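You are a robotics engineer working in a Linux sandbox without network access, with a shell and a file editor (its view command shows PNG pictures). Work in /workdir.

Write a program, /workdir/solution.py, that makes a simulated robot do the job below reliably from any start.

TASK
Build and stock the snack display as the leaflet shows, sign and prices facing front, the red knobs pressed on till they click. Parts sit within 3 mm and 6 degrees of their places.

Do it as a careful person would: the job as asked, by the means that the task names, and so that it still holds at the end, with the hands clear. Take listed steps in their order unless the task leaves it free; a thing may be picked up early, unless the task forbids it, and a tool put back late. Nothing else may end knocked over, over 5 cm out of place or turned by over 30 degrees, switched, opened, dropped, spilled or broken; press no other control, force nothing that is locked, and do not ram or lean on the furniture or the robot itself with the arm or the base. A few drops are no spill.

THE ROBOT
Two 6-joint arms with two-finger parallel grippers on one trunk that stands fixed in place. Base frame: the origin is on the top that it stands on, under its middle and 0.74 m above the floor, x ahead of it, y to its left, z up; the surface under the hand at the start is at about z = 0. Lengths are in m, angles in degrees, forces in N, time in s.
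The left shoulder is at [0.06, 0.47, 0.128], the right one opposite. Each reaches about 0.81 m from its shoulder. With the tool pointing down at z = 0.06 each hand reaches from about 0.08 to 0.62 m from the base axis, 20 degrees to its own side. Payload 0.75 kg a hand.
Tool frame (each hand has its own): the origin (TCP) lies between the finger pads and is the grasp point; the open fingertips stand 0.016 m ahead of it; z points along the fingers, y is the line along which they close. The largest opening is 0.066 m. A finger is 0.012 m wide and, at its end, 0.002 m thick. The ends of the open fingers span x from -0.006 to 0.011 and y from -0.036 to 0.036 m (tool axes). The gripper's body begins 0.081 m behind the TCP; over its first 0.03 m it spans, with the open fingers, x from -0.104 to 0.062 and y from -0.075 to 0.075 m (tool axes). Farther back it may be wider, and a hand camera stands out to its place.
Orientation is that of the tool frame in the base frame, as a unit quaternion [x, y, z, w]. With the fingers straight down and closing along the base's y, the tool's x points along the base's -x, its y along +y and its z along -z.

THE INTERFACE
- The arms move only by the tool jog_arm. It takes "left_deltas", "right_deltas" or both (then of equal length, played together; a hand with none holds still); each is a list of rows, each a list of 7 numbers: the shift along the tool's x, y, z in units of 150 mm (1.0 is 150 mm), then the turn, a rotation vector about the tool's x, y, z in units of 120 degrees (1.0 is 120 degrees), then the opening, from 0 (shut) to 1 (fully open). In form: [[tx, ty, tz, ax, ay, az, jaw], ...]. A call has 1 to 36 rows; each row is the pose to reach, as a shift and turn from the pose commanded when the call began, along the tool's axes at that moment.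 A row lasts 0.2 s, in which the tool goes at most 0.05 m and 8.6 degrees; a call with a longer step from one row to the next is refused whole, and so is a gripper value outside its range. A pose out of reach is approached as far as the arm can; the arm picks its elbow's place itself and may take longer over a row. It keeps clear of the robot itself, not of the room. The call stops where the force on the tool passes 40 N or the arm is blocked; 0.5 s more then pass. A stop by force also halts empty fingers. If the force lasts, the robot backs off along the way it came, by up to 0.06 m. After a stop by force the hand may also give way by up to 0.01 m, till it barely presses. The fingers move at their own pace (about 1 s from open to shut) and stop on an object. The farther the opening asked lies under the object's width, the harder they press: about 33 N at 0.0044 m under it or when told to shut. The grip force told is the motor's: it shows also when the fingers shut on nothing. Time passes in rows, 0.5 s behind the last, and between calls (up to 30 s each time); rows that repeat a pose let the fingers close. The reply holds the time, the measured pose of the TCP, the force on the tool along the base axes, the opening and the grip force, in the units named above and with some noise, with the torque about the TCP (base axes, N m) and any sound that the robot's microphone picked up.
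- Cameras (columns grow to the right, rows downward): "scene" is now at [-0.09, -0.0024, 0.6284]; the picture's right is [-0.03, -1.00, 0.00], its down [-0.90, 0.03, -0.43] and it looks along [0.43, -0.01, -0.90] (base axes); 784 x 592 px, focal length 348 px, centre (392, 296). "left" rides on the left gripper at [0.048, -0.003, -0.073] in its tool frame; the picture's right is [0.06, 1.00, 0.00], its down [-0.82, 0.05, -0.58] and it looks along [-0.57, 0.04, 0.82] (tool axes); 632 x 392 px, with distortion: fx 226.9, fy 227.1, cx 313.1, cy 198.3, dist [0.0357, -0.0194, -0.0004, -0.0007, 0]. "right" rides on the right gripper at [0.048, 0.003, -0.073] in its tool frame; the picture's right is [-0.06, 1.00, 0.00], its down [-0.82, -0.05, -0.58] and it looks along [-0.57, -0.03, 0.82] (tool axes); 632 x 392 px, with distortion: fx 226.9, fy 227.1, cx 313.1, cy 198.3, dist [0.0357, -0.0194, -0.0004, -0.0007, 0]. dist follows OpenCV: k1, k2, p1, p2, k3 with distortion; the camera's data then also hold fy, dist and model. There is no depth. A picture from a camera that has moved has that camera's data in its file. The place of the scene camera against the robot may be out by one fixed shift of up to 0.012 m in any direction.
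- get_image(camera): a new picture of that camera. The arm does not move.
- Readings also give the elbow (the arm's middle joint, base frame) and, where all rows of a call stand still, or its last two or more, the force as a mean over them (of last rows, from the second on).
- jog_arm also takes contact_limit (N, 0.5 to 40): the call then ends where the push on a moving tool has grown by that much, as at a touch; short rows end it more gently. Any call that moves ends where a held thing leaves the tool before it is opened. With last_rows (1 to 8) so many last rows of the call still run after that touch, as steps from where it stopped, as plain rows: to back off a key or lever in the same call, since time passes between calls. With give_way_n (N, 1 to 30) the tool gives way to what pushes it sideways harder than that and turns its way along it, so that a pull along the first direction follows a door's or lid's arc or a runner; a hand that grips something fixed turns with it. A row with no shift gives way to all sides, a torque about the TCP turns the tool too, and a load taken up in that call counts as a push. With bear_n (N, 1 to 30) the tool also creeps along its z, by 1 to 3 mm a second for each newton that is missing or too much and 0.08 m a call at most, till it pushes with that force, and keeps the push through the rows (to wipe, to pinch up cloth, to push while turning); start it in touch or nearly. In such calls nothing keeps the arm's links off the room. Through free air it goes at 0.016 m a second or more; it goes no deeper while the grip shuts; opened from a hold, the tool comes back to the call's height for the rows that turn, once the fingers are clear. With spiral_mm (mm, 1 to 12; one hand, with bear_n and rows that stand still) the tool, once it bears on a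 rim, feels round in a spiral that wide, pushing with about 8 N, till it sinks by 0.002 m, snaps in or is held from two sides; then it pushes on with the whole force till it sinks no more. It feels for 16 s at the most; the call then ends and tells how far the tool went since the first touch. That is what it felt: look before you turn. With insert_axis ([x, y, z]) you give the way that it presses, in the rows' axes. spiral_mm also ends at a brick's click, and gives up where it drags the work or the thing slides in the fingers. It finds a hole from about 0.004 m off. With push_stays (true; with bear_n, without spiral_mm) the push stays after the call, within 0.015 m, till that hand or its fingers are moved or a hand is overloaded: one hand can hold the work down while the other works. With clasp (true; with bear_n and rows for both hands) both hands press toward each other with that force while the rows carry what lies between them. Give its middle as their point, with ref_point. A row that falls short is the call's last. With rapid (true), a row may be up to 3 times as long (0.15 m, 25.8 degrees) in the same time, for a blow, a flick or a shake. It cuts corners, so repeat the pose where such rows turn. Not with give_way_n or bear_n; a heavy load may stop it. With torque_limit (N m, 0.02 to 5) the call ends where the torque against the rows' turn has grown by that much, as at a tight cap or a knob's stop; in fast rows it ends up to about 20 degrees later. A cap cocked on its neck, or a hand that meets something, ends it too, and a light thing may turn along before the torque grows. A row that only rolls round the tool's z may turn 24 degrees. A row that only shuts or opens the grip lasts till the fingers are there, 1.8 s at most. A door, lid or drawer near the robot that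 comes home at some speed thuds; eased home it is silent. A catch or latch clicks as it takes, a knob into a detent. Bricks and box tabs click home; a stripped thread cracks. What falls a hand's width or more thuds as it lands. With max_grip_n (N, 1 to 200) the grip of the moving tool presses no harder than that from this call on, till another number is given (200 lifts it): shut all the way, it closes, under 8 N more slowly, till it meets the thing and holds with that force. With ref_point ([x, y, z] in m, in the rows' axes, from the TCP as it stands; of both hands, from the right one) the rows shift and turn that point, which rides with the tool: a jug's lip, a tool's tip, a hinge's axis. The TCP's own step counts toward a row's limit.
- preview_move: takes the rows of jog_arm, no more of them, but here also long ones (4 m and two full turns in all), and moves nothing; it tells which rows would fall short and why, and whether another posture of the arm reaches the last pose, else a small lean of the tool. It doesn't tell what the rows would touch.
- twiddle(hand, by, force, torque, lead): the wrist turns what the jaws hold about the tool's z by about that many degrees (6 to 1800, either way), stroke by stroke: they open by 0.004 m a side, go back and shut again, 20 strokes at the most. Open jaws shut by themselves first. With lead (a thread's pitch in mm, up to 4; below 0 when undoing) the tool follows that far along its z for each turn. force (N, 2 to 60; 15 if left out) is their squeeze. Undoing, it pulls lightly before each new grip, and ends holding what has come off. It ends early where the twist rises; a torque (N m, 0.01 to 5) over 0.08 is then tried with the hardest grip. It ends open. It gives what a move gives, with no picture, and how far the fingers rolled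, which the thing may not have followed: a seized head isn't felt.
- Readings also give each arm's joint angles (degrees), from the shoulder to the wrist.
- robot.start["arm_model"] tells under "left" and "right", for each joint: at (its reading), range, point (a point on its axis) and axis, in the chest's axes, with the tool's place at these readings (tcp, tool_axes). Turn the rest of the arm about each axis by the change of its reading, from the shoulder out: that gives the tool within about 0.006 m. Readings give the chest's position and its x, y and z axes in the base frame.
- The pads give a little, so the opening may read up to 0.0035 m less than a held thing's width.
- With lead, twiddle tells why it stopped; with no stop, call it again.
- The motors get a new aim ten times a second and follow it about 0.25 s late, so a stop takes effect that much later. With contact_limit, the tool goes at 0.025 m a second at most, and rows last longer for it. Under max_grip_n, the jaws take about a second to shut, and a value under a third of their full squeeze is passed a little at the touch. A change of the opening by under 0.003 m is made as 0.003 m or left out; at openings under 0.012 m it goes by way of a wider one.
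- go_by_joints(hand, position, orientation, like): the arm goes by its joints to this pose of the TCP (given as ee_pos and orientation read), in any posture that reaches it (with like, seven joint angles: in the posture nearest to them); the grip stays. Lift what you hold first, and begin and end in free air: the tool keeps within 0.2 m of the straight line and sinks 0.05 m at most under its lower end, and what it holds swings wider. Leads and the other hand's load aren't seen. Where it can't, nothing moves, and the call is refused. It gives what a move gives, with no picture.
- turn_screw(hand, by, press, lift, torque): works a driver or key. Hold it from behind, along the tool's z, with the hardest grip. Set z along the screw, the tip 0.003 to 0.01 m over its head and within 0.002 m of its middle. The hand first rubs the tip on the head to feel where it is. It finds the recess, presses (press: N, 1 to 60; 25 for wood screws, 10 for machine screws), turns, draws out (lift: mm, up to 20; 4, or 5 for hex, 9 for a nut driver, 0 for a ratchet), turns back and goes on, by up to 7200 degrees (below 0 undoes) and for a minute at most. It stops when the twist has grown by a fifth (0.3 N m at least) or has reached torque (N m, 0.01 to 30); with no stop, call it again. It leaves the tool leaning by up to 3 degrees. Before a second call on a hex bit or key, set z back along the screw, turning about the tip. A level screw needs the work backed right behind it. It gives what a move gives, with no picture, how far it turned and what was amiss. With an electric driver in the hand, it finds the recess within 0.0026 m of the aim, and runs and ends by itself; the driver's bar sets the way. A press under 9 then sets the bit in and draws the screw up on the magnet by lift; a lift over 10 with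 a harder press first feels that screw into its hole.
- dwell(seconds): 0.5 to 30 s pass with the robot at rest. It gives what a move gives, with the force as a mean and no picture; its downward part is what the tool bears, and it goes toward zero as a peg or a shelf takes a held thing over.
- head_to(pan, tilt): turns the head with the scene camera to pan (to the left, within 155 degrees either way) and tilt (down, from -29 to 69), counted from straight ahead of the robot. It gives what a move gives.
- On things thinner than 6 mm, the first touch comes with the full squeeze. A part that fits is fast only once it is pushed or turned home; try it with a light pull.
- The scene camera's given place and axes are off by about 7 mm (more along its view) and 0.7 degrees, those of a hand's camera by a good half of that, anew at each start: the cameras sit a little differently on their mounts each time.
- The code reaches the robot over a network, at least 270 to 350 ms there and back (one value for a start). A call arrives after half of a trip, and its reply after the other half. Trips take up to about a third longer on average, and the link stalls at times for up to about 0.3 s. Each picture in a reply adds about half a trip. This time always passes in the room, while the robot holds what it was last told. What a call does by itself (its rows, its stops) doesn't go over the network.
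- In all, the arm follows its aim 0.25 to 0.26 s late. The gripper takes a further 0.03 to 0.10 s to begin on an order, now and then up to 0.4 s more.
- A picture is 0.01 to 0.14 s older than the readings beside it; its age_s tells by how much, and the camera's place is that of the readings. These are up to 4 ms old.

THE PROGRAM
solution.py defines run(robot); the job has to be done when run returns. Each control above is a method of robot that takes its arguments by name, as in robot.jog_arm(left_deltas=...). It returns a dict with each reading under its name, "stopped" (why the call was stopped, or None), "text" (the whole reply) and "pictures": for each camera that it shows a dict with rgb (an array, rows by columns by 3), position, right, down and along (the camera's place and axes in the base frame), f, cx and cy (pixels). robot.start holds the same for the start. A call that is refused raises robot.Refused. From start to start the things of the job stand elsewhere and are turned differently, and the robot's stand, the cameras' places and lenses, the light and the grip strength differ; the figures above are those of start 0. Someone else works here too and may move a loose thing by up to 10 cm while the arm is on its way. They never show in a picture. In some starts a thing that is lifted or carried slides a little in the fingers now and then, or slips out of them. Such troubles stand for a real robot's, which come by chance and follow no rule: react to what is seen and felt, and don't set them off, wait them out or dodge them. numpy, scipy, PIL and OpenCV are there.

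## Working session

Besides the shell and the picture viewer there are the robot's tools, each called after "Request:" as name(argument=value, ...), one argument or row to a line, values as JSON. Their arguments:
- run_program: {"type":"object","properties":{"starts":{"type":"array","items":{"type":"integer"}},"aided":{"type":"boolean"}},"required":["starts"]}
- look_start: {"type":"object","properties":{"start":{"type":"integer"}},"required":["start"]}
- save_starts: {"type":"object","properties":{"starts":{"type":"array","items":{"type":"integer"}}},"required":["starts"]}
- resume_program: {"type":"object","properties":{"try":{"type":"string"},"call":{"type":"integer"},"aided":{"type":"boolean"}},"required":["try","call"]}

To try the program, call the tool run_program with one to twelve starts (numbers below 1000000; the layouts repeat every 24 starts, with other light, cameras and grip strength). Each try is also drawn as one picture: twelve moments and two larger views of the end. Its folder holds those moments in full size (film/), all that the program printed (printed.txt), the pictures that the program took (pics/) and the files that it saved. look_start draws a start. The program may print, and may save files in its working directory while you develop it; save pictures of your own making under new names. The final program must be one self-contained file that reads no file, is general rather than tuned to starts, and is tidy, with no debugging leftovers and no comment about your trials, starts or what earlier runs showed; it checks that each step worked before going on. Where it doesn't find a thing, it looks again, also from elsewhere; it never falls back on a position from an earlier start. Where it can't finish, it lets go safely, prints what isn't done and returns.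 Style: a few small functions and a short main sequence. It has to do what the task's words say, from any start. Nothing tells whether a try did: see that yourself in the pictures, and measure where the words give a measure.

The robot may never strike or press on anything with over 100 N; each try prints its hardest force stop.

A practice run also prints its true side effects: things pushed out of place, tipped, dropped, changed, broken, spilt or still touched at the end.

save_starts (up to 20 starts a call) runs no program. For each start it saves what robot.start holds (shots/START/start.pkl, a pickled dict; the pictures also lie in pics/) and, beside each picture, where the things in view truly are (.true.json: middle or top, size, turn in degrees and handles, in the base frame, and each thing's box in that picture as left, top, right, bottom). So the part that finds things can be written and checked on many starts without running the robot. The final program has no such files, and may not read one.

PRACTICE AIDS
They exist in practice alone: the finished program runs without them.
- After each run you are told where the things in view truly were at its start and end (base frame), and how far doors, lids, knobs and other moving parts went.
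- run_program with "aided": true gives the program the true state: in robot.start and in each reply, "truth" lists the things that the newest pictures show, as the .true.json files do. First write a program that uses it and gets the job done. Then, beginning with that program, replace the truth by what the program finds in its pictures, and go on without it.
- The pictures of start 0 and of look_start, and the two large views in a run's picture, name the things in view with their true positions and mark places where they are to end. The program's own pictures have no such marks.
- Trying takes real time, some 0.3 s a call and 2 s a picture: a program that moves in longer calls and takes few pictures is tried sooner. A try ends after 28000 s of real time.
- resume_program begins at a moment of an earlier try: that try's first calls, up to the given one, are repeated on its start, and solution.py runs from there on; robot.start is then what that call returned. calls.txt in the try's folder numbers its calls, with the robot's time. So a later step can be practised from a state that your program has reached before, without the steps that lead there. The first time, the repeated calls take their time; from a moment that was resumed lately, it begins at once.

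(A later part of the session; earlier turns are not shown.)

```bash
cd /workdir && cat src/f_plan.py
```

```text
# ---------------------------------------------------------------- planning: grips, places to regrip, and ways between them

LIFT, PICK_PLAY, PUT_PLAY, REGRIP = 35 * MM, 7 * MM, 2.5 * MM, 2.5
ALIKE = {kind: spin(Z, np.arange(0, 360, 360 if kind in PRINTS else 180 if shape.turns else 7.5) * DEG) for kind, shape in SHAPES.items()}


class Grip:
    """A pose of the tool on a part, with the fingers' opening there, and how far back they are clear of the part."""

    def __init__(self, kind, pose, width, cost):
        self.pose, self.width, self.cost = pose, width, cost
        points = carry(inv(pose), SHAPES[kind].points)
        between = abs(points[:, X] - 2 * MM) < 10 * MM - 0.3 * points[:, Z].clip(-0.06, 0)
        self.back = np.clip(26 * MM - points[between, Z].min(), 25 * MM, 60 * MM)
        self.sound = np.all(Room([(inv(pose), b) for b in SHAPES[kind].blocks]).gaps(PALM_BALLS[:, :3]) > PALM_BALLS[:, 3] + 4 * MM)


def hold(width, spots, ahead, headings, leans, cost=0.0, best=0, blind=99):
    """Grips that pinch the spots (x, z) with the fingers' point ahead of the TCP.

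    With a lean above 0 the camera is on top, and from the lean called blind on it cannot see the part's foot.
    """
    return [(shift(x * MM, 0, z * MM) @ spin(Z, heading * DEG) @ spin(Y, np.pi + lean * DEG) @ shift(-2 * MM, 0, -ahead * MM),
             width * MM, cost + ((lean - best) / 50) ** 2 + 3 * (lean >= blind)) for x, z in spots for heading in headings for lean in leans]


def both(x, z):
    return [(-x, z), (x, z)]


LEANS, SLIGHT = range(-60, 61, 10), range(-30, 31, 10)
HOLDS = {
    'mast': hold(18, [(0, 75), (0, 100), (0, 130)], 0, [0], range(40, 91, 10), best=60)
            + hold(18, [(0, 130)], 0, [0], range(-70, -39, 10), 2, best=-50) + hold(12, [(0, 195)], 0, [0], LEANS, 8),
    'header': hold(6, [(0, 40)], 0, [0, 180], LEANS) + hold(6, both(35, 40), 0, [0, 180], LEANS, 0.3) + hold(6, both(65, 40), 0, [0, 180], LEANS, 1),
    'knob': hold(27, [(0, 18.5)], 3, [0], range(-30, 61, 10), best=-10, blind=10) + hold(27, [(0, 18.5)], 3, [0], (-60, -50, -40), 3, best=-10),
    'riser': hold(28, [(0, 30)], 3, [0], LEANS),
    'shelf': hold(40, [(0, 16)], 5, [0], LEANS) + hold(40, both(33, 16), 5, [0], LEANS, 0.3) + hold(40, both(66, 16), 5, [0], LEANS, 3)
             + hold(13, both(33, 20), 8, [90], SLIGHT, 1) + hold(27.5, both(106.25, 20), 8, [90], SLIGHT, 4),
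    'bag': hold(52, [(0, 45), (0, 56)], 5, [90], LEANS, blind=20) + hold(52, [(0, 68)], 8, [90], LEANS, 0.5, blind=20)
           + hold(26, [(0, 33)], 5, [0], LEANS, 0.7, blind=10) + hold(3.3, [(0, 76.5)], 11, [0], range(-50, 51, 10), 6, blind=10),
    'tag': hold(36, [(0, 25)], 8, [90, 270], LEANS, blind=20) + hold(36, [(0, 27)], 11, [90, 270], range(-15, 11, 5), 0.5)
           + hold(14, [(0, 25)], 8, [0, 180], LEANS, 0.3),
}
# Shallow grips, for parts that lie on their sides.
HOLDS['mast'] += hold(18, [(0, 100), (0, 130)], 10, [0], (-70, -60, 50, 60, 70, 80, 90), 4, best=60)
HOLDS['knob'] += hold(27, [(0, 18.5)], 8, [0], (-60, -40, -20, 20, 40, 50), 4)
HOLDS['tag'] += hold(36, [(0, 22)], 13, [90, 270], (-60, -50, 40, 50), 3)


def opening_for(width, play):
    return min(width + 2 * play, OPENING)


class Room:
    """The blocks that a moving arm has to keep clear of."""

    def __init__(self, placed):
        blocks = np.array([b for _, b in placed])
        self.frames = inv(np.array([T for T, _ in placed]) @ shift(*blocks[:, :3].T)).astype(np.float32)
        self.halves, self.radii = blocks[:, None, 3:6].astype(np.float32), blocks[:, 6:].astype(np.float32)

    @classmethod
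    def of(cls, world, but=()):
        placed = [(np.eye(4), b) for b in BODY_BLOCKS] + [(part.pose(), b) for part in world.known(but) for b in part.shape.blocks]
        return cls(placed + [leaflet_block(world)] if world.leaflet else placed)

    def distances(self, points, chosen):
        beyond = abs(carry(self.frames[chosen], points.astype(np.float32))) - self.halves[chosen]
        x, y, z = beyond[..., X] + self.radii[chosen], beyond[..., Y] + self.radii[chosen], beyond[..., Z]
        flat = np.hypot(x.clip(0), y.clip(0)) + np.minimum(np.maximum(x, y), 0) - self.radii[chosen]
        return np.hypot(flat.clip(0), z.clip(0)) + np.minimum(np.maximum(flat, z), 0)

    def gaps(self, points):
        """How far each point is from the nearest block, as long as that is under 0.08 m."""
        flat = points.reshape(-1, 3)
        middle = flat.mean(0)
        near = self.distances(middle[None], slice(None))[:, 0] < norm(flat - middle).max() + 0.08
        return self.distances(flat, near).min(0, initial=1).reshape(points.shape[:-1])


def arm_gaps(room, side, q, width, floor=0.0):
    """The least gap of the palm and links, and that of the fingers."""
    middles, radii = arm_balls(side, q, width)
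    gaps = [np.minimum(room.gaps(middles[..., k, :]), middles[..., k, Z] - floor) - radii[k] for k in (PALM, FINGERS, LINKS)]
    return np.minimum(gaps[0].min(-1), gaps[2].min(-1)), gaps[1].min(-1)


def widest_play(world, side, part, grip):
    """How far the fingers can open where they stand, and still back out freely."""
    room, q = Room.of(world, [part]), inverse(side, world.tools[side].pose() @ shift(z=-np.linspace(0, grip.back, 4)))
    plays = [play for play in np.arange(3, 9) * MM if arm_gaps(room, side, q, opening_for(grip.width, play))[1].min() > 1.5 * MM]
    return max(plays, default=PUT_PLAY)


def strain(q):
    """Grows towards the ends of the joints' ranges, and has no end beyond them."""
    near = np.exp(-np.minimum(q - JOINT_LOW, JOINT_HIGH - q).clip(-AT_A_PINCH) / (np.array([3, 5, 10, 10, 8, 10]) * DEG)).sum(-1)
    return np.where(within_limits(q), near, np.inf)


BODY, SHYNESS = Room([(np.eye(4), b) for b in BODY_BLOCKS]), 13 * MM
GRIPS = {kind: [grip for grip in (Grip(kind, *entry) for entry in entries) if grip.sound] for kind, entries in HOLDS.items()}


class Use:
    """How a hand takes or leaves a part at a place: with which grip, from which side of the part, and at what cost."""

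    def __init__(self, side, grip, turn=None, cost=np.inf):
        self.side, self.grip, self.turn, self.cost = side, grip, turn, cost


def readings(world, side, T):
    tool = world.tools[side]
    return inverse(side, T) - tool.offsets(tool.q)


def rate(world, room, part, place, side, grip, rise=LIFT, play=PICK_PLAY):
    """The best way to use a grip at a place: free and easy on the joints, also on the ways back and up."""
    T = place @ ALIKE[part.kind] @ grip.pose
    stations = np.stack([T, T @ shift(z=-grip.back / 2), T @ shift(z=-grip.back), shift(z=rise / 2) @ T, shift(z=rise) @ T], 1)
    q = readings(world, side, stations)
    costs = strain(q).max(1) + np.where(np.ptp(q, axis=1).max(1) < 60 * DEG, 0, np.inf)
    chosen = np.argsort(costs)[:np.isfinite(costs).sum()][:24]
    if not len(chosen):
        return Use(side, grip)
    palm, tips = (gaps.min(1) for gaps in arm_gaps(room, side, inverse(side, stations[chosen]), opening_for(grip.width, play)))
    own = np.minimum(*arm_gaps(BODY, side, q[chosen, :4:3], opening_for(grip.width, play), -1)).min(1) - SHYNESS
    crowding = np.exp(-abs(palm) / (10 * MM)) + np.exp(-abs(tips) / (2 * MM)) + np.exp(-own.clip(-8 * MM) / (5 * MM))
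    costs = np.where((palm > 3 * MM) & (tips > 0), costs[chosen] + 3 * crowding, np.inf)
    return Use(side, grip, ALIKE[part.kind][chosen[costs.argmin()]], costs.min())


def guess(world, room, part, places, side, grip):
    """Roughly what rate would find at each of many places; a few balls stand for the arm."""
    q = readings(world, side, places[:, None] @ ALIKE[part.kind][::1 + len(ALIKE[part.kind]) // 8] @ grip.pose)
    costs = strain(q) + 0.3 * RANDOM.random(q.shape[:-1])
    q, costs = q[np.arange(len(q)), costs.argmin(1)], costs.min(1)
    if (reached := np.isfinite(costs)).any():
        middles, radii = arm_balls(side, q[reached], grip.width)
        gaps = np.minimum(room.gaps(middles[:, COARSE]), middles[:, COARSE, Z]) - radii[COARSE]
        costs[reached] += 3 * np.exp(-gaps.min(1).clip(-25 * MM) / (10 * MM))
    return costs


# The half sizes of what enters (mm), how far the part is tipped about y and x as it does, and how far it keeps off the wall (mm; below 0 over a pin).
ROUND = [(1, 0), (0.7, 0.7), (0, 1)]
TIPS = {'mast': (12, 12, 12 * np.array(ROUND), 1.5), 'header': (6, 6, [(0, 17)], -1.4), 'knob': (6, 6, 16 * np.array(ROUND), -1.5),
        'riser': (3, 3, 10 * np.array(ROUND), -0.5), 'shelf': (3, 3, [(0, 9)], -0.5), 'bag': (26, 13, [(5, 11)], 1.8), 'tag': (18, 7, [(7, 15)], 1.5)}
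HEIGHTS = np.array([9, 4.5, 2, -1, -3.5, -6, -9])


def entry(kind, x, y):
    """A way into a seat, as poses over its mouth: the lowest point dips in beside the wall, leans on it, and the part rights itself."""
    half_x, half_y, _, margin = TIPS[kind]
    boxy = kind in ('bag', 'tag')
    tip = np.interp(HEIGHTS, [-9, 4.5, 9], [0, 1.5, 1.7]) * DEG
    aside = margin * np.interp(HEIGHTS, [-9, -4, 0, 4.5, 9], [0, 0.8, -1, -2.5, -2.5])[:, None] * (np.sign if boxy else unit)(np.array([x, y]))
    drop = tip * norm(np.array([half_x * x, half_y * y])) * (1.4 if boxy else 1)
    return shift(*aside.T * MM, (HEIGHTS + drop + (kind == 'knob') * (HEIGHTS > -5) * 2) * MM) @ motion(np.outer(tip, [0, 0, 0, -y, x, 0]))


def best_entries(world, side, part, width, place):
    """Entries that are easy on the joints, turn none of them back, and keep clear; place gives the hand's poses for them."""
    room, rated = Room.of(world, [part]), []
    top = part.shape.outline[part.shape.outline[:, Z] > 20 * MM]
    tips = sorted({(s * x, t * y) for x, y in TIPS[part.kind][2] for s in (-1, 1) for t in (-1, 1)})
    for (x, y), scale in itertools.product(tips, (1, 0.6, 0.2)):
        way = entry(part.kind, x * scale, y * scale)
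        poses = place(way)
        q = readings(world, side, poses)
        if within_limits(q).all():
            palm, pads = arm_gaps(room, side, inverse(side, poses), width)
            near = min(pads.min(), room.gaps(carry(poses[:3] @ part.local, top)).min() if part.kind != 'header' else 1)
            steps = np.diff(q[:5], axis=0)
            wavering = Arm.SLACK / DEG @ np.exp(-(steps * np.sign(steps.sum(0))).min(0).clip(0) / (0.2 * DEG))
            rated.append((strain(q).max() + 3 * np.exp(-palm.min() / (10 * MM)) + 3 * np.exp(-near / (2 * MM)) + wavering - 3 * scale, way))
    if not rated:
        raise Trouble(f'the {side} arm cannot tip the {part} into its place')
    rated.sort(key=lambda option: option[0])
    return [way for cost, way in rated[:4] if cost < rated[0][0] + 1.5]


class Move:
    """One hand takes the part, and leaves it at its seat or at a spot on the table."""

    def __init__(self, cost, take, leave, spot=None):
        self.cost, self.side, self.grip, self.pick_turn, self.put_turn, self.spot = cost, take.side, take.grip, take.turn, leave.turn, spot


def cheapest(options):
    return min(options, key=lambda option: option.cost)


def wear(part, side, grip):
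    """The cost of a grip for being like those that have failed on the part."""
    return sum(count * np.exp(-norm(step_of(inv(failed.pose) @ grip.pose)) / 0.3) for (hand, failed), count in part.tried.items() if hand == side)


def ways_to_take(world, room, part):
    takes = [rate(world, room, part, part.pose(), side, grip) for side in SIDES for grip in GRIPS[part.kind]]
    for take in takes:
        take.cost += 0.3 * take.grip.cost + wear(part, take.side, take.grip)
    return takes


def plan_move(world, part, goal, rise, later=None):
    """The next move that gets a part to its goal, by way of a free spot on the table if no one grip suits both ends.

    With later, the room as it will be at the part's turn, the move ends at a spot where the part can wait for that.
    """
    room = Room.of(world, [part])
    takes = ways_to_take(world, room, part)
    leaves = [rate(world, later or room, part, goal, take.side, take.grip, rise, PUT_PLAY) for take in takes]
    for leave in leaves:
        leave.cost = 2 * leave.cost + 0.7 * leave.grip.cost + wear(part, leave.side, leave.grip)
    if np.isinf(cheapest(leaves).cost):
        raise Trouble(f'no hand can bring the {part} to its place')
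    if np.isinf(cheapest(takes).cost):
        raise Trouble(f'no hand can take the {part}')
    best = cheapest(Move(np.inf if later else take.cost + leave.cost, take, leave) for take, leave in zip(takes, leaves))
    for _ in range(4):
        if best.cost > cheapest(takes).cost + cheapest(leaves).cost + REGRIP + 1.5:
            best = cheapest([best] + regrips(world, (room, later or room), part, takes, leaves))
        if best.cost < FAR_FETCHED:
            break
    if np.isinf(best.cost):
        raise Trouble(f'there is no room to grip the {part} anew')
    return best


FAR_FETCHED = 50


def regrips(world, rooms, part, takes, leaves):
    """Moves to free spots, each with the cost of going on from there; a spot that leads no further is a last resort."""
    spots, ends = free_spots(world, rooms, part), []
    for room, uses in zip(rooms, (takes, leaves)):
        uses = sorted((use for use in uses if np.isfinite(use.cost)), key=lambda use: use.cost)[:60]
        ends.append((uses, np.array([use.cost + guess(world, room, part, spots, use.side, use.grip) for use in uses])))
    detour = FAR_FETCHED + 20 * norm(spots[:, :3, 3] - world.plinth.middle())
    hopes = ends[0][1].min(0) + np.minimum(ends[1][1].min(0), detour) + RANDOM.exponential(0.5, len(spots))
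    moves = []
    for k in np.argsort(hopes)[:min(14, np.isfinite(hopes).sum())]:
        best = []
        for room, (uses, costs) in zip(rooms, ends):
            rated = [(uses[i], rate(world, room, part, spots[k], uses[i].side, uses[i].grip)) for i in np.argsort(costs[:, k] + RANDOM.random(len(uses)))[:7]]
            best.append(min(((far.cost + here.cost, far, here) for far, here in rated), key=lambda entry: entry[0]))
        moves.append(Move(best[0][0] + REGRIP + min(best[1][0], detour[k]), *best[0][1:], spots[k]))
    return moves


def plan_rest(world, part, takes, shun=None):
    """A move that leaves a part upright on the table, well away from the point to shun."""
    room, moves = Room.of(world, [part]), []
    spots = free_spots(world, [room], part)
    if shun is not None:
        spots = spots[norm(spots[:, :3, 3] - shun) > 0.2]
    for take in takes:
        costs = guess(world, room, part, spots, take.side, take.grip) + RANDOM.random(len(spots))
        for spot in spots[np.argsort(costs)[:25]]:
            leave = rate(world, room, part, spot, take.side, take.grip)
            moves.append(Move(take.cost + leave.cost, take, leave, spot))
    if not any(np.isfinite(move.cost) for move in moves):
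        raise Trouble(f'there is no room to put the {part} down')
    return cheapest(moves)


def make_room(world, part):
    """Returns a loose neighbour that makes a part hard to take, with a move that gets it out of the way."""
    def effort(*gone):
        return cheapest(ways_to_take(world, Room.of(world, [part, *gone]), part)).cost

    def distance(other):
        return norm(carry(other.pose(), other.shape.outline) - part.middle()).min()

    near = sorted((other for other in world.loose() if other not in (part, world.plinth) and distance(other) < 0.18), key=distance)
    if (now := effort()) > 6 and effort(*near) < now - 2:
        for other in sorted(near, key=effort):
            takes = sorted(ways_to_take(world, Room.of(world, [other]), other), key=lambda take: take.cost)
            with contextlib.suppress(Trouble):
                return other, plan_rest(world, other, takes[:5], part.middle())
    return None


def free_spots(world, rooms, part, count=400):
    """Upright poses of the part on the table with free room around it, drawn mostly from where both arms reach."""
    grid = free_table(world, 0.01)
    grid = grid[(grid[:, X] > 0.05) & (grid[:, X] < 0.6) & (abs(grid[:, Y]) < 0.44)]
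    grid = grid[np.argsort(abs(grid[:, Y]) - RANDOM.gumbel(0, 0.1, len(grid)))[:4 * count]]
    spots = shift(*grid.T) @ spin(Z, RANDOM.uniform(0, 2 * np.pi, len(grid)))
    foot = part.shape.outline[part.shape.outline[:, Z] < 8 * MM][::2]
    return spots[np.min([room.gaps(carry(spots, foot)) for room in rooms], (0, 2)) > 15 * MM][:count]


def viewpoints(world, side, target, count, toward=None):
    """Easy, free poses of the hand, well apart, from which its camera sees a point ahead of the fingers."""
    turns = spin(Z, RANDOM.uniform(0, 2 * np.pi, 600)) @ spin(Y, np.pi + RANDOM.uniform(-50, 40, 600) * DEG)
    T = shift(*target) @ turns @ shift(x=-0.005, z=-RANDOM.uniform(0.045, 0.175, 600) - world.floor())
    q = inverse(side, T)
    T, q = T[strain(q) < 0.7], q[strain(q) < 0.7]
    clear = np.minimum(*arm_gaps(Room.of(world), side, q, OPENING, world.floor())) > 45 * MM if len(q) else []
    T, q, chosen = T[clear], q[clear], []
    costs = strain(q) + 0.2 * norm(q - world.tools[side].q) + 3 * norm(T[:, :3, 3] - target) + 2 * (1 + T[:, Z, Z])
    if toward is not None:
        costs += 4 * np.maximum(0, 0.65 - abs(unit((T @ world.cameras[side].local)[:, :3, 3] - target) @ toward))
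    for _ in range(min(count, len(q))):
        chosen.append(costs.argmin())
        costs = costs + 3 * np.exp(-norm(q - q[chosen[-1]]) / (45 * DEG))
    return T[chosen]


class Route:
    """Finds a way through the joints' space that keeps the arm and its load clear of everything."""

    def __init__(self, world, side, width, load=None, barred=(), floor=0.0):
        self.side, self.width, self.floor, self.room = side, width, floor, Room.of(world, [load])
        self.offsets = world.tools[side].offsets(world.tools[side].q)
        self.barred, self.margin = np.reshape(barred, (-1, 6)) + self.offsets, 25 * MM
        self.cargo = carry(load.local, load.shape.outline) if load else None

    def gaps(self, q):
        """For each posture, the least gap to the things in the room, and the height over the floor."""
        middles, radii = arm_balls(self.side, q, self.width)
        middles, radii = middles[:, :LINKS.stop], radii[:LINKS.stop]
        gaps, heights = (self.room.gaps(middles) - radii).min(1), (middles[..., Z] - radii).min(1)
        if self.cargo is not None:
            points = carry(forward(self.side, q), self.cargo)
            gaps, heights = np.minimum(gaps, self.room.gaps(points).min(1)), np.minimum(heights, points[..., Z].min(1) + min(self.floor, 0.03))
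        return np.c_[gaps, heights - self.floor]

    def free(self, a, b):
        q = np.linspace(a, b, 2 + int(abs((b - a) * [1, 1, 0.9, 0.5, 0.5, 0.3]).sum() / (2.2 * DEG)))
        if np.any(norm(q[:, None] - self.barred) < self.berths):
            return False
        for some in (q[len(q) // 2:][:1], *np.array_split(q, 1 + len(q) // 12)):
            tips = forward(self.side, some)[:, :3, 3]
            needed = np.min([gap + 0.25 * norm(tips - end)[:, None] - 0.002 for end, gap in self.ends], 0).clip(None, self.margin)
            if np.any(self.gaps(some) < needed):
                return False
        return True

    def way_out(self, q, direction):
        """The straight way from a posture, along a direction, till the hand is well clear."""
        path = inverse(self.side, shift(*np.outer(np.arange(0, 0.14, 0.01), direction).T) @ forward(self.side, q))
        easy = excess(path[1:] - self.offsets) < max(0, excess(q - self.offsets) + 0.5 * DEG)
        path = path[:np.argmin(np.r_[True, easy & (abs(np.diff(path, axis=0)).max(1) < 12 * DEG), False])]
        gaps = self.gaps(path).clip(None, 0.8 * self.margin)
        marks = gaps[:np.argmax(np.r_[np.any(gaps < gaps[0].clip(None, 4 * MM) - 2 * MM, 1), True])] @ [1, 0.3]
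        return list(path[:1 + np.argmax(marks > marks.max() - MM)])

    def detour(self, trees):
        """A random posture near those that the trees have reached, or between them; mostly higher and drawn in."""
        start, goal = (tree[int(len(tree) * RANDOM.random() ** 2)][-1] for tree in trees)
        while True:
            share = RANDOM.choice([0, 1, RANDOM.random()])
            q = start + share * (goal - start)
            if RANDOM.random() < 0.5:
                q = inverse(self.side, shift(*RANDOM.normal([0, 0.02 * SIDES[self.side], 0.07], 0.05)) @ forward(self.side, q))
            else:
                q = q + RANDOM.normal([0, -14, 0, 0, 0, 0], [10, 12, 15, 15, 15, 15]) * DEG
            if within_limits(q := np.minimum(q - self.offsets, JOINT_HIGH - 0.5 * DEG)):
                return q + self.offsets

    def shorten(self, path):
        for k in range(len(path) - 2, 0, -1):
            if self.free(path[k - 1], path[k + 1]):
                del path[k]
        return path

    def between(self, start, goal):
        """Grows a tree from each end till they meet, with less margin the longer that takes; returns the waypoints after start."""
        self.ends = [(forward(self.side, q)[:3, 3], self.gaps(q[None])[0]) for q in (start, goal)]
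        self.berths = (0.8 * np.minimum(norm(self.barred - start), norm(self.barred - goal))).clip(None, 20 * DEG)
        if self.free(start, goal):
            return [goal]
        trees, found = ([[start]], [[goal]]), []
        for attempt in range(1200):
            q, joined, self.margin = self.detour(trees), [], np.interp(attempt, [150, 900], [25 * MM, 9 * MM])
            for tree in trees:
                nearest = sorted(tree, key=lambda branch: length(branch + [q]) + norm(branch[-1] - q))[:3]
                joined.append(next((branch for branch in nearest if self.free(branch[-1], q)), None))
                tree += [joined[-1] + [q]] if joined[-1] else []
            if all(joined):
                found.append(joined[0] + [q] + joined[1][::-1])
            if len(found) > 2 or (found and attempt > 40):
                return self.shorten(min(found, key=length))[1:]
        raise Trouble(f'the {self.side} arm finds no free way')


def length(path):
    return norm(np.diff(path, axis=0)).sum()
```

```bash
cd /workdir && cat src/e_world.py dev/log.py dev/only.py; ls dev exp
```

```text
# ---------------------------------------------------------------- the things in the room, and the survey that finds them

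def balls(rows):
    return np.array(rows, float) * MM


PALM_BALLS = balls([(-2, y, -92, 21) for y in (-60, -36, -12, 12, 36, 60)] + [
    (-14, 0, -113, 31), (20, 0, -97, 12), (34, 0, -85, 9), (52, 0, -82, 13), (-74, 0, -112, 29), (-98, 0, -112, 28),
    (-50, 0, -122, 22), (-5, 0, -155, 40), (0, 0, -200, 42)])
FINGER_BALLS = balls([(x, 1, 15, 1) for x in (1, 5, 9.5)] + [(x, 2.9, 8, 2.3) for x in (-1, 4.5, 10)]
                     + [(x, 5, 0, 3.5) for x in (-2.5, 4, 10.5)] + [(x, 7.5, -10, 5) for x in (-5, 3, 11)]
                     + [(x, 10.8, -22, 7) for x in (-7.5, 2, 11.5)] + [(x, 14, -35, 9.5) for x in (-11, 1, 12)]
                     + [(x, 18, z, 13) for x in (-16, 0, 15) for z in (-52, -68)])
BODY_BLOCKS = np.array([post(45, 0, 30), post(38, 0, 700)]
                       + [b for s in (-1, 1) for b in (post(101, 0, 75, 60, s * 470), post(70, 0, 165, 60, s * 470), block(160, 110, 0, 60, -70, s * 470))])
RESTING = {kind: [np.eye(4)] + [spin(axis, angle * DEG) for axis, angle in others] for kind, others in {
    'plinth': (), 'mast': [(X, 91)], 'header': [(X, 90)], 'knob': [(X, 82)], 'riser': [(X, 90)],
    'shelf': [(X, 90)], 'bag': [(X, 90), (Y, 90)], 'tag': [(X, 90), (Y, 90)]}.items()}


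# Half the thickness, a printed and a bare patch (x and z, mm) of the front, and the mix of colours that the ink raises.
PRINTS = {'tag': (7, (np.r_[-11:12:2], (18, 20, 22, 24)), (np.r_[-11:12:2], (7, 9, 11))),
          'header': (3, (np.r_[-44:45:4], (37, 40, 43, 46)), (np.r_[-80:-61:3, 62:81:3], (41, 44, 47)))}
INKS = {'yellow': (1, -1, 0), 'pink': (-1, 1, 0), 'green': (0, -1, 1), 'blue': (1, 0, -1)}
SLIP = np.diag(np.square([4 * MM, 0.5 * MM, 4 * MM, 1.5 * DEG, 6 * DEG, 1.5 * DEG]))
PALM = slice(len(PALM_BALLS))
FINGERS, LINKS = slice(PALM.stop, PALM.stop + 2 * len(FINGER_BALLS)), slice(-11, -2)
COARSE = [0, 5, 9, 11, 13, 14, -6, -8, -10]


def finger_frames(width):
    return [shift(y=width / 2), np.diag([1.0, -1, 1, 1]) @ shift(y=width / 2)]


def arm_balls(side, q, width):
    """Middles and radii of balls that hold an arm; the palm's come first, then the fingers', then the links'."""
    frames = links(side, q)
    hand = np.vstack([PALM_BALLS[:, :3]] + [carry(T, FINGER_BALLS[:, :3]) for T in finger_frames(width)])
    forearm, upper = np.outer(np.linspace(0, 0.26, 7), [0, 0, 1]), np.outer([0.29, 0.22, 0.15, 0.08], [0, 0, 1])
    return (np.concatenate([carry(frames[-1], hand), carry(frames[2], forearm), carry(frames[1], upper)], -2),
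            np.r_[PALM_BALLS[:, 3], FINGER_BALLS[:, 3], FINGER_BALLS[:, 3], np.full(11, 0.04)])


def lay(shape, T):
    """Shifts a turned shape so that it rests on the table, its middle over the origin."""
    middle = carry(T, shape.middle[None])[0]
    return shift(-middle[X], -middle[Y], -carry(T, shape.corners)[:, Z].min()) @ T


class Camera(Frame):
    def __init__(self, belief, parent, data, cov):
        self.nominal = (inv(parent.pose()) if parent else np.eye(4)) @ pose_of_picture(data)
        super().__init__(belief, parent, self.nominal, cov)
        self.view, self.gain = View(data, self), np.ones(3, np.float32)


class World:
    def __init__(self, joints, pictures):
        self.belief = belief = Filter()
        self.tools = {side: Tool(belief, side, joints[side]) for side in SIDES}
        self.widths = dict.fromkeys(SIDES, OPENING)
        self.cameras = {side: Camera(belief, tool, pictures[side], doubt(3, 4, 0.4, 0.4)) for side, tool in self.tools.items()}
        self.cameras['scene'] = Camera(belief, None, pictures['scene'], doubt(8, 10, 0.7, 0.7))
        self.parts = [Part(belief, *entry) for entry in KIT]
        self.plinth, self.leaflet, self.rearranged = self.parts[0], None, False

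    def known(self, but=()):
        return [part for part in self.parts if part.known and part not in but]

    def loose(self):
        return [part for part in self.known() if not part.parent]

    def floor(self):
        """The height that hands have to travel at, as parts not yet found may stand anywhere."""
        return max([0.075] + [part.shape.corners[:, Z].max() for part in self.parts if not part.known])

    def picture(self, name, data):
        camera = self.cameras[name]
        picture = Picture(data, camera)
        if camera.parent:
            camera.parent.move_to(inverse(name, pose_of_picture(data) @ inv(camera.nominal)))
        else:
            camera.local, camera.nominal = pose_of_picture(data) @ inv(camera.nominal) @ camera.local, pose_of_picture(data)
            self.cover_robot(picture)
        return picture

    def align_camera(self, picture):
        """Finds how a hand's camera sits on its mount, from the outline of the fingers."""
        tool = picture.camera.parent
        M, rows, cov = self.belief.relation(tool, picture.camera)
        fit = Fit(picture, fingers(self.widths[tool.side]), 'dark', M, cov + doubt(1.5, 1.5, 0.2, 0.2))
        if fit.count and fit.edges > 0.7:
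            damping = np.linalg.inv(np.eye(6) + fit.information @ doubt(0.5, 0.5, 0.5, 0.5))
            self.belief.update(rows, damping @ fit.information, damping @ fit.pull)

    def cover_robot(self, picture):
        """Marks the pixels of the scene picture that the robot may fill."""
        M = inv(picture.camera.pose())
        for side, tool in self.tools.items():
            middles, radii = arm_balls(side, tool.q, self.widths[side])
            for seen, radius in zip(carry(M, middles), radii):
                if seen[Z] > 0.1:
                    cv2.circle(picture.covered, picture.project(seen).astype(int), int(picture.focal * (radius + 0.012) / seen[Z]), 1, -1)
        for x, y, z, dx, dy, dz, radius in np.delete(BODY_BLOCKS, 1, 0):
            corners = faces_of(prism(rect(2 * dx, 2 * dy, x, y, radius) / MM, 0, 2 * dz / MM))[0].reshape(-1, 3)
            cv2.fillConvexPoly(picture.covered, cv2.convexHull(picture.project(carry(M, corners)).astype(np.int32)), 1)

    def screens(self, picture, part, reach=0.4):
        """The convex solids that may stand between the camera and a part."""
        C, found = picture.camera.pose(), []
        for other in self.known([part]):
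            N = inv(other.pose()) @ C
            if norm(other.middle() - part.middle()) < reach:
                axes = np.vstack([np.eye(3), -np.eye(3)])
                found += [(np.c_[axes, axes @ b[:3] + np.tile(b[3:6], 2)], N, -0.4 * MM) for b in other.shape.blocks]
        tool = picture.camera.parent
        if tool:
            found += [(planes, picture.camera.local, 0.7 * MM) for planes in fingers(self.widths[tool.side], True).planes]
        return found

    def outline(self, view, part):
        return Outline(view, part.shape, inv(view.camera.pose()) @ part.pose(), self.screens(view, part))

    def sight(self, side, T, parts, points):
        """How much of the parts a hand's camera would see around each of the points, with the hand at T."""
        tool = self.tools[side]
        here, tool.q = tool.q, tool.reading_for(T)
        seen = np.vstack([carry(part.pose(), self.outline(self.cameras[side].view, part).points) for part in parts])
        tool.q = here
        return np.exp(-norm(seen - points[:, None]) / (35 * MM)).sum(1)

    def fit(self, picture, part):
        M, _, cov = self.belief.relation(part, picture.camera)
        return Fit(picture, part.shape, part.colour, M, cov, self.screens(picture, part))

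    def thorough_fit(self, picture, part):
        """Allows that the part has slid in the fingers, or that the hand is off, where that makes for a much better fit."""
        fit, tool = self.fit(picture, part), picture.camera.parent
        for frame, cov in [(part, SLIP), (part, 4 * SLIP)] if part.parent is tool else [(tool, doubt(2, 2, 0.5, 0.5))]:
            if fit.merit < 0.74:
                before = self.belief.cov.copy()
                frame.loosen(cov, tool.pose())
                if (wider := self.fit(picture, part)).merit > fit.merit + 0.07:
                    fit = wider
                else:
                    self.belief.cov = before
        return fit

    def accept(self, picture, part, fit):
        self.belief.update(self.belief.relation(part, picture.camera)[1], fit.information, fit.pull)
        if part.kind in PRINTS and not part.parent and picture.camera.parent:
            part.print_votes += self.print_vote(picture, part)
            if part.print_votes < 0:
                part.print_votes *= -1
                part.turn(spin(Z, np.pi))

    def print_vote(self, picture, part):
        """Above 0 where the face in view, printed or bare, agrees with the believed front."""
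        M, (y, *patches) = inv(picture.camera.pose()) @ part.pose(), PRINTS[part.kind]
        eye = inv(M)[:3, 3]
        front, squareness, inks = -np.sign(eye[Y]), abs(unit(eye - part.shape.middle)[Y]), []
        for xs, zs in patches:
            seen = carry(M, np.stack(np.meshgrid(xs, -front * y, zs), -1).reshape(-1, 3) * MM)
            shown = picture.shows(picture.project(seen))
            for planes, N, margin in self.screens(picture, part):
                shown &= ~behind(planes, N[:3, 3], carry(N, seen), margin + 2 * MM)
            if shown.mean() < 0.6 or squareness < 0.25:
                return 0.0
            inks.append(np.log(lookup(picture.rgb, picture.project(seen[shown])[None])[0].mean(0) + 8) @ INKS[part.colour])
        return front * np.clip((inks[0] - inks[1] - 0.09) / 0.09, -1, 1) * min(0.16 * squareness / (eye @ eye), 1.5)

    def track(self, picture, subjects=()):
        """Fits the known parts in view; tells for each whether it is there, or leaves it out where the picture cannot tell."""
        views, verdicts = [], {}
        for part in self.known():
            outline = self.outline(picture, part)
            if len(outline) > 15 and (part in subjects or len(outline) > min(0.3 * outline.whole, 80)):
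                views.append((len(outline) * (2 if part in subjects else 1), part))
        parts = [part for _, part in sorted(views, key=lambda view: -view[0])]
        parts = [part for k, part in enumerate(parts) if k < 8 or part in subjects or not picture.camera.parent]
        for part in parts + [part for part in parts if part in subjects]:
            if not verdicts.get(part) and (verdict := self.confirm(picture, part, part in subjects and picture.camera.parent)) is not None:
                verdicts[part] = verdict
        return verdicts

    def confirm(self, picture, part, thorough=False):
        """Takes in the fit of a part if it is there, and tells how clear that is; None where the picture cannot tell."""
        fit = (self.thorough_fit if thorough else self.fit)(picture, part)
        if fit.count and fit.edges > (0.42 if fit.paint > 0.25 or part.kind == 'plinth' else 0.58) and fit.surprise < 40:
            self.accept(picture, part, fit)
            return fit.edges * min(1, 0.5 + fit.shown)
        return False if fit.count > 25 and fit.shown > 0.2 else None


def on_table(picture, pixels):
    C = picture.camera.pose()
    rays = np.c_[(pixels - picture.centre) / picture.focal, np.ones(len(pixels))] @ C[:3, :3].T
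    return C[:3, 3] - rays * C[Z, 3] / rays[:, 2:]


def find_leaflet(world, picture):
    """Fits a white sheet that leans back on its long edge, and returns the pixels of the ends of that edge with the lean."""
    def pixels(sheets, points):
        x, y, turn, lean, width = sheets.T
        T = inv(picture.camera.pose()) @ shift(x, y) @ spin(Z, turn - 90 * DEG) @ spin(X, -lean)
        return picture.project(carry(T, width[:, None, None] * np.c_[points[:, 0], 0 * points[:, 0], points[:, 1] + 0.355]))

    def whiteness(sheets, *rings):
        at = pixels(sheets, np.vstack(rings))
        return np.where(picture.shows(at), lookup(white, at), 0.4).mean(1)

    def ring(grown):
        corners = rect(1 + 2 * grown, 0.71 + 2 * grown)
        return np.linspace(corners, np.roll(corners, 1, 0), 14).reshape(-1, 2)

    white = picture.tint('white').copy()
    for part in world.known():
        erase(white, picture, part.hulls(), 0.4 * (part is not world.plinth))
    usual, leeway = np.array([0.5, 0, 0, 30 * DEG, 0.41]), np.array([0.08, 0.3, 5 * DEG, 4 * DEG, 0.015])
    mean, spread = np.zeros(5), np.eye(5)
    for band in np.geomspace(0.12, 0.012, 10):
        cloud = RANDOM.multivariate_normal(mean, spread, 1500, method='cholesky')
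        sheets = usual + cloud * leeway
        marks = whiteness(sheets, ring(-band), ring(-band / 2), ring(-0.15)) - whiteness(sheets, ring(band / 2), ring(band))
        best = cloud[np.argsort(0.004 * (cloud ** 2).sum(1) - marks)[:50]]
        mean, spread = best.mean(0), 1.5 * np.cov(best.T) + 0.1 * spread
    if marks.max() < 0.25:
        return None
    sheet = usual + mean * leeway
    return pixels(sheet[None], np.array([[-0.5, -0.355], [0.5, -0.355]]))[0], sheet[3]


def leaflet_block(world):
    """The pose and block that hold the leaning leaflet."""
    foot, lean = world.leaflet
    left, right = on_table(world.cameras['scene'].view, foot)
    T = shift(*(left + right) / 2) @ spin(Z, np.arctan2(*(right - left)[1::-1])) @ spin(X, 3 * DEG - lean)
    return T, block(norm(right - left) / MM + 16, 150, -5, 320, y=72)


def free_table(world, step):
    """A grid over the table top."""
    grid = np.stack(np.meshgrid(np.arange(-0.08, 0.72, step), np.arange(-0.62, 0.62, step), [0]), -1).reshape(-1, 3)
    if world.leaflet:
        T, b = leaflet_block(world)
        local = carry(inv(T), grid)
        grid = grid[(abs(local[:, X]) > b[3] + 0.2 * local[:, Y]) | (local[:, Y] < -0.012)]
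    return grid


def likely_poses(picture, evidence, shape, rest, grid):
    """The places and turns on the table in which the shape, resting in a given way, covers the most evidence."""
    M, rest, found, chosen = inv(picture.camera.pose()), lay(shape, rest), [], []
    samples = shape.points[RANDOM.choice(len(shape.points), 60)] * 0.85 + shape.middle * 0.15
    evidence = evidence - 0.8 * cv2.blur(evidence.clip(0), (int(1500 * np.ptp(shape.corners, axis=0)[Y]) + 15,) * 2)
    middles = picture.project(carry(M, grid + carry(rest, shape.middle[None])))
    near = lookup(cv2.dilate(cv2.blur(evidence, (3, 3)), np.ones((9, 9))), middles[:len(middles) // 2 * 2].reshape(2, -1, 2)).ravel() > 0.2
    places = RANDOM.permutation(grid[:len(near)][near & picture.shows(middles[:len(near)])])[:2500]
    turns = np.arange(0, (1, 360, 180)[shape.turns if rest[Z, Z] > 0.9 else 1], 10) * DEG
    for T in spin(Z, turns) @ rest if len(places) else ():
        pixels = picture.project(carry(M, places[:, None] + carry(T, samples)))
        marks = (lookup(evidence, pixels) * picture.shows(pixels)).mean(1)
        found += [(marks[i], shift(*places[i]) @ T) for i in np.argsort(-marks)[:60]]
    for mark, T in sorted(found, key=lambda entry: -entry[0]):
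        if mark < 0.02 or len(chosen) == 6:
            break
        if all(norm(carry(T, shape.middle[None]) - carry(U, shape.middle[None])) > 0.018 or norm(step_of(inv(U) @ T)[3:]) > 25 * DEG for U in chosen):
            chosen.append(T)
    return chosen if rest[Z, Z] > 0.9 else chosen[:4] + [T @ inv(rest) @ spin(Z, np.pi) @ rest for T in chosen[:4]]


def erase(image, picture, hulls, value=0):
    for hull in hulls:
        ring = cv2.convexHull(picture.project(carry(inv(picture.camera.pose()), hull)).round().astype(np.int32))
        cv2.fillConvexPoly(image, ring, value)
        cv2.polylines(image, [ring], True, value, 3)


def ground(world, points):
    """The height of the table or of the plinth under points."""
    over = abs(carry(inv(world.plinth.pose()), points)[:, :2]) < world.plinth.shape.blocks[0, 3:5]
    return over.all(1) * world.plinth.known * PLATE * MM


def unexplained(world, picture, part):
    """How much each pixel looks like the part, and is not taken up by another part or by the leaflet's paper."""
    evidence = (picture.tint(part.colour) - picture.tint('table')).clip(0)
    for other in world.known([part, world.plinth] if part.doubted else [part]):
        erase(evidence, picture, other.hulls())
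    if world.leaflet and part.colour == 'white':
        T, b = leaflet_block(world)
        erase(evidence, picture, [carry(T, np.array([(x, 0, z) for x in (-b[3], b[3]) for z in (0, 2 * b[5])]))])
    return evidence


def sightings(world, picture, part):
    """Fits of the part to what is unexplained in a picture, each with a mark; a doubted part may have tipped over."""
    positive, screens = unexplained(world, picture, part), world.screens(picture, part, np.inf)
    evidence = positive + (picture.tint(part.colour) - picture.tint('table')).clip(None, 0)
    C, _, shaky = world.belief.relation(picture.camera, None)
    grid = free_table(world, 0.008 if part is world.plinth else 0.004)
    if part.known and not (part.doubted and picture.camera.parent):
        grid = grid[norm(grid - part.middle() * [1, 1, 0]) < 0.14]
    if part is not world.plinth:
        grid[:, Z] = ground(world, grid)
    for rest in RESTING[part.kind][:None if part.doubted else 1]:
        for T in likely_poses(picture, evidence, part.shape, rest, grid):
            if part is world.plinth and part.known and T[:3, X] @ part.pose()[:3, X] < 0:
                T = T @ spin(Z, np.pi)
            A, B = adjoint(inv(T) @ shift(*carry(T, part.shape.middle[None])[0])), adjoint(inv(T) @ C)
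            fit = Fit(picture, part.shape, part.colour, inv(C) @ T, A @ doubt(4, 1, 0.4, 7) @ A.T + B @ shaky @ B.T / 2, screens, 200)
            if fit.count and fit.outline.outer.any():
                fresh = lookup(positive, (fit.outline.pixels - 2 * fit.outline.normals)[None])[0][fit.outline.outer].mean()
                yield fit.edges * min(1, 1.5 * fresh) * min(1, 0.4 + fit.shown), fit


def detect(world, picture, part, least=0.45):
    """Looks for a part anywhere on the table, and tells how clear the find is. A part thought to be in the same place is not."""
    found = [(mark, fit) for mark, fit in sightings(world, picture, part) if mark >= least]
    if not found:
        return 0
    mark, fit = max(found, key=lambda entry: entry[0] + 0.12 * np.log(entry[1].count))
    T = picture.camera.pose() @ fit.pose
    rest = min((lay(part.shape, R) for R in RESTING[part.kind]), key=lambda R: norm(R[Z, :3] - T[Z, :3]))
    turn, middle = T[:3, :3] @ rest[:3, :3].T, carry(T, part.shape.middle[None])
    height = 0 if part is world.plinth else ground(world, middle)[0]
    part.stand(shift(*middle[0, :2], height) @ spin(Z, np.arctan2(turn[Y, X], turn[X, X])) @ rest, 30, 20)
    world.accept(picture, part, retarget(fit, inv(picture.camera.pose()) @ part.pose()))
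    room = Room([(part.pose(), b) for b in part.shape.blocks])
    for other in world.loose():
        if other not in (part, world.plinth) and room.gaps(carry(other.pose(), other.shape.points)).min() < -5 * MM:
            other.known = False
    world.rearranged = True
    return mark


def retarget(fit, M):
    """States a fit's finding relative to another prior pose."""
    fit.pull = fit.pull - fit.information @ (fit.step - step_of(inv(M) @ fit.pose))
    return fit


# ---- development only
import gzip, os, pickle, sys, time, traceback, functools
np.set_printoptions(suppress=True, linewidth=200, precision=2)
DEV = dict(calls=0, t=0.0, shots=0, job=None)


class Pick(pickle.Pickler):
    def persistent_id(self, o):
        if isinstance(o, type) and globals().get(o.__name__) is o and o.__module__ == Job.__module__: return ('cls', o.__name__)
        if o is DEV.get('robot'): return ('robot', 0)
        if isinstance(o, Shape): return next((('shape', k) for k, s in SHAPES.items() if s is o), None)
        if isinstance(o, Fit): return ('none', 0)


class Unpick(pickle.Unpickler):
    def persistent_load(self, p):
        return {'cls': lambda: globals()[p[1]], 'robot': lambda: DEV.get('robot'), 'shape': lambda: SHAPES[p[1]], 'none': lambda: None}[p[0]]()


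class Counted:
    def __init__(self, robot): self.__dict__.update(robot=robot, start=robot.start, Refused=robot.Refused)

    def __getattr__(self, name):
        def call(**k):
            r = getattr(self.robot, name)(**k); DEV['calls'] += 1; DEV['t'] = r.get('time', DEV['t'])
            if name == 'get_image': DEV['raw'] = r['pictures'][k['camera']]
            if name not in ('get_image', 'preview_move'):
                with open('replies.txt', 'a') as f: f.write('#%d %s %s %s\n' % (DEV['calls'], name, {a: (len(b) if 'deltas' in a else b) for a, b in k.items()}, {a: b for a, b in r.items() if a not in ('text', 'pictures', 'truth')}))
                extra = {a: b for a, b in r.items() if b and a not in ('text', 'pictures', 'truth', 'time') and not a.startswith(('left_', 'right_', 'chest', 'head', 'left joints', 'right joints'))}
                if extra: say('   reply', str(extra)[:150])
            return r
        return call


def say(*a):
    with open('log.txt', 'a') as f: print('%4d %6.1f' % (DEV['calls'], DEV['t']), *a, file=f)


def six(T): x = step_of(T); return np.r_[x[:3] / MM, x[3:] / DEG].round(1)


def gripname(m):
    G = m.grip.pose; p = (G @ shift(x=2 * MM))[:3, 3] / MM
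    return '%s w%d@%d,%d lean%d cost%.1f%s' % (m.side, m.grip.width / MM + .5, round(p[0]), round(p[2]), round(np.arctan2(G[2, 0], -G[2, 2]) / DEG), m.cost, '' if m.spot is None else ' to %s' % m.spot[:2, 3])


def wrap(cls, name, before=None, after=None):
    if not hasattr(cls, name): return
    f = getattr(cls, name)

    @functools.wraps(f)
    def g(*a, **k):
        if before: before(*a, **k)
        try: r = f(*a, **k)
        except Trouble as t:
            if not getattr(t, 'said', 0): t.said = 1; say('TROUBLE in', name, ':', t)
            raise
        if after: after(r, *a, **k)
        return r
    setattr(cls, name, g)


def tracked(verdicts, w, p, subjects=()):
    DEV['shots'] += 1; k = 2 if p.camera.parent else 1
    im = cv2.resize(np.clip(p.rgb[:, :, ::-1], 0, 255).astype('u1'), None, fx=k, fy=k, interpolation=cv2.INTER_CUBIC)
    for a in w.known():
        for u in Outline(p, a.shape, inv(p.camera.pose()) @ a.pose(), w.screens(p, a)).pixels:
            cv2.circle(im, tuple(np.round((u + .5) * k - .5).astype(int)), 0, {False: (0, 0, 255), None: (255, 0, 255)}.get(verdicts.get(a), (255, 255, 0) if a.colour != 'white' else (255, 0, 0)), -1)
    cv2.imwrite('o%04d.jpg' % DEV['calls'], im)
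    fits = DEV.pop('fits', {})
    say('   look', *['%s:%s' % (str(a).replace(' ', '_'), 'unseen' if a not in verdicts else '%s(e%.2f p%.2f s%.0f n%d d%.1f/%.1f)' % (('ok' if verdicts[a] else 'NO') + 'W' * fits[a].wide, fits[a].edges, fits[a].paint, fits[a].surprise, fits[a].count, norm(fits[a].step[:3]) / MM, norm(fits[a].step[3:]) / DEG)) for a in w.parts if (a in subjects and p.camera.parent) or (verdicts.get(a) is False and (a.parent or not p.camera.parent))])


def before_track(w, p, subjects=()):
    if os.path.exists('/workdir/dev/KEEP'):
        with gzip.open('w%04d.pkl' % DEV['calls'], 'wb', 1) as f: Pick(f).dump((w, {k: v for k, v in DEV.get('raw', {}).items() if k != 'rgb'}, p.camera, list(subjects)))


def keep_state(job, seat):
    say('=====', seat.name)
    with gzip.open('state%04d.pkl' % DEV['calls'], 'wb', 1) as f: Pick(f).dump(job)


wrap(World, 'track', before_track, tracked)
wrap(World, 'fit', None, lambda r, w, p, a: (setattr(r, 'wide', DEV.get('nth', 0)), 'nth' in DEV and DEV.update(nth=DEV['nth'] + 1), DEV.setdefault('fits', {}).__setitem__(a, r)))
wrap(World, 'thorough_fit', lambda *a: DEV.update(nth=0), lambda r, w, p, a: (DEV.pop('nth'), DEV['fits'].__setitem__(a, r)))
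wrap(World, 'print_vote', None, lambda r, w, p, a: r and say('   vote', a, round(r, 2)))
wrap(Job, 'install', keep_state)
def things(j): say('   missing:', *[str(p) for p in j.world.parts if not p.known], '| loose:', *['%s%s' % (str(p).replace(' ', '_'), (p.middle() / MM).round().astype(int).tolist()) for p in j.world.loose()])
def probed(i, *h): say('   probed', six(motion(i.where())).tolist(), 'F', i.arm.reply[i.arm.side + '_contact_force'], *h)
def fwrap(name, after):
    f = globals()[name]
    def g(*a, **k):
        r = f(*a, **k); after(r, *a, **k); return r
    globals()[name] = g
wrap(Job, 'begin', None, lambda r, j: (things(j), [say('   faults', s, (a.tool.offsets(a.tool.q) / DEG).round(1)) for s, a in j.arms.items()]))
wrap(Job, 'recover', lambda j: say('recover'))
wrap(Job, 'leans', None, lambda r, j, p: r and say('   LEANS', six(inv(j.sign.home(j.world)) @ j.sign.part.pose())))
wrap(Job, 'search', lambda j, p: say('search', p))
wrap(Job, 'glance', lambda j: say('glance'))
fwrap('detect', lambda r, w, p, a, *_: DEV['calls'] > 7 and say('   detect', a, round(r, 2), (a.middle() / MM).round(), 'up', a.pose()[2, :3].round(1)))
fwrap('sits', lambda r, p, home: say('   sits', six(inv(home) @ p.pose()), r))
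wrap(Job, 'pick', lambda j, a, p, m: say('pick', p, (p.middle() / MM).round(), gripname(m)), lambda r, j, a, p, m: say('   in hand', six(m.grip.pose @ p.local)))
wrap(Job, 'prepare', lambda j: (keep_state(j, Seat('prepare', '', [], 0)), say('   leaflet', j.world.leaflet and (on_table(j.world.cameras['scene'].view, j.world.leaflet[0])[:, :2].ravel().round(3).tolist(), round(j.world.leaflet[1] / DEG)))))
wrap(Insertion, 'come_over', None, lambda r, i: probed(i, 'came over'))
wrap(Job, 'set_down', lambda *a: say('set down'))
wrap(Job, 'leave', lambda j, a, p, s: say('leave; in hand', six(a.grip.pose @ inv(a.tool.pose()) @ p.pose())))
wrap(Insertion, 'run', lambda i: (DEV.update(ins=i), say('insert', six(i.way[1]))))
wrap(Insertion, 'line_up', None, lambda r, i, *_: probed(i, 'lined up', r))
wrap(Insertion, 'roll_in', lambda i: DEV.update(roll=[]), lambda r, i: (say('   roll', *DEV.pop('roll')), probed(i, 'rolled', r)))
wrap(Arm, 'step', None, lambda r, a, *_, **k: 'roll' in DEV and DEV['roll'].append(str(six(motion(DEV['ins'].where()))[:3].tolist()).replace(' ', '')))
wrap(Insertion, 'sink', None, lambda r, i: probed(i, 'sunk', r))
wrap(Arm, 'press', None, lambda r, a, f, *_: probed(DEV['ins'], 'pressed', f))
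wrap(Arm, 'fingers', lambda a, *_, **k: DEV.update(T0=a.tool.pose()), lambda r, a, w, *_, **k: say('   grip %.1f -> %.1f' % (w / MM, r / MM), a.reply[a.side + '_finger_force'], 'tool moved', ((a.tool.pose() - DEV['T0'])[:3, 3] / MM).round(1)))
wrap(Arm, 'approach', lambda *a, **k: DEV.update(c0=DEV['calls']), lambda r, a, T, *w, **k: say('   approached', six(inv(T) @ a.tool.pose()), 'in', DEV['calls'] - DEV['c0']))
for n in ('travel', 'must_follow'): wrap(Arm, n)
final_run = run


def run(robot):
    DEV['robot'] = robot = Counted(robot); t0 = time.process_time()
    for f in ('log.txt', 'replies.txt'): open(f, 'w')
    try:
        resume = open('/workdir/dev/RESUME').read().split() if os.path.exists('/workdir/dev/RESUME') else None
        if resume:
            DEV['calls'] = int(resume[1]); job = Unpick(gzip.open('/workdir/runs/%s/state%04d.pkl' % (resume[0], DEV['calls']), 'rb')).load()
            job.sign = job.seats[2]; job.build(); job.finish()
        else: final_run(robot)
    except Trouble as t: print('TROUBLE', t)
    except Exception: say(traceback.format_exc()); print(traceback.format_exc()[-300:])
    say('end; cpu %.0f' % (time.process_time() - t0))
ONLY = dict(line.strip().split(':') for line in open('/workdir/dev/ONLY')) if os.path.exists('/workdir/dev/ONLY') else {}
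def only_build(self):
    kinds = ONLY.get(os.getcwd().split('start')[-1], ONLY.get('*', '')).split()
    for seat in self.seats:
        if not seat.part and (any(k in seat.name for k in kinds) or not kinds):
            self.persist(self.install, seat, tries=3)
Job.build = only_build
dev:
KEEP
ONLY
RESUME
log.py
only.py
selfcol.py
steps.py

exp:
base.py
bun.py
col.pkl
col.py
col2.py
dd.py
det.py
dyn.py
e1.py
e2.py
e3.py
e4.py
e5.py
ed.py
face.py
face2.py
face3.py
face4.py
fing.py
first.py
ih.py
ins.py
keep.npz
keep.py
keep2.py
keep3.py
lay.py
layouts.pkl
layouts_new.pkl
leaf.py
lean.py
lg.sh
lib.py
lying.py
mklay.py
mock.py
pl.pkl
plan.py
rep.py
ro.py
s1.py
s2.py
s3.py
s4.py
sc.py
sc2.py
sc3.py
sc4.py
self.py
sheet.py
st.py
sum.py
t1.py
t10.py
t11.py
t12.py
t13.py
t2.py
t3.py
t4.py
t5.py
t6.py
t7.py
t8.py
t9.py
tint.py
trk.py
vis0.py
vs.py
why.py
z.py
z2.py
zb.py
```

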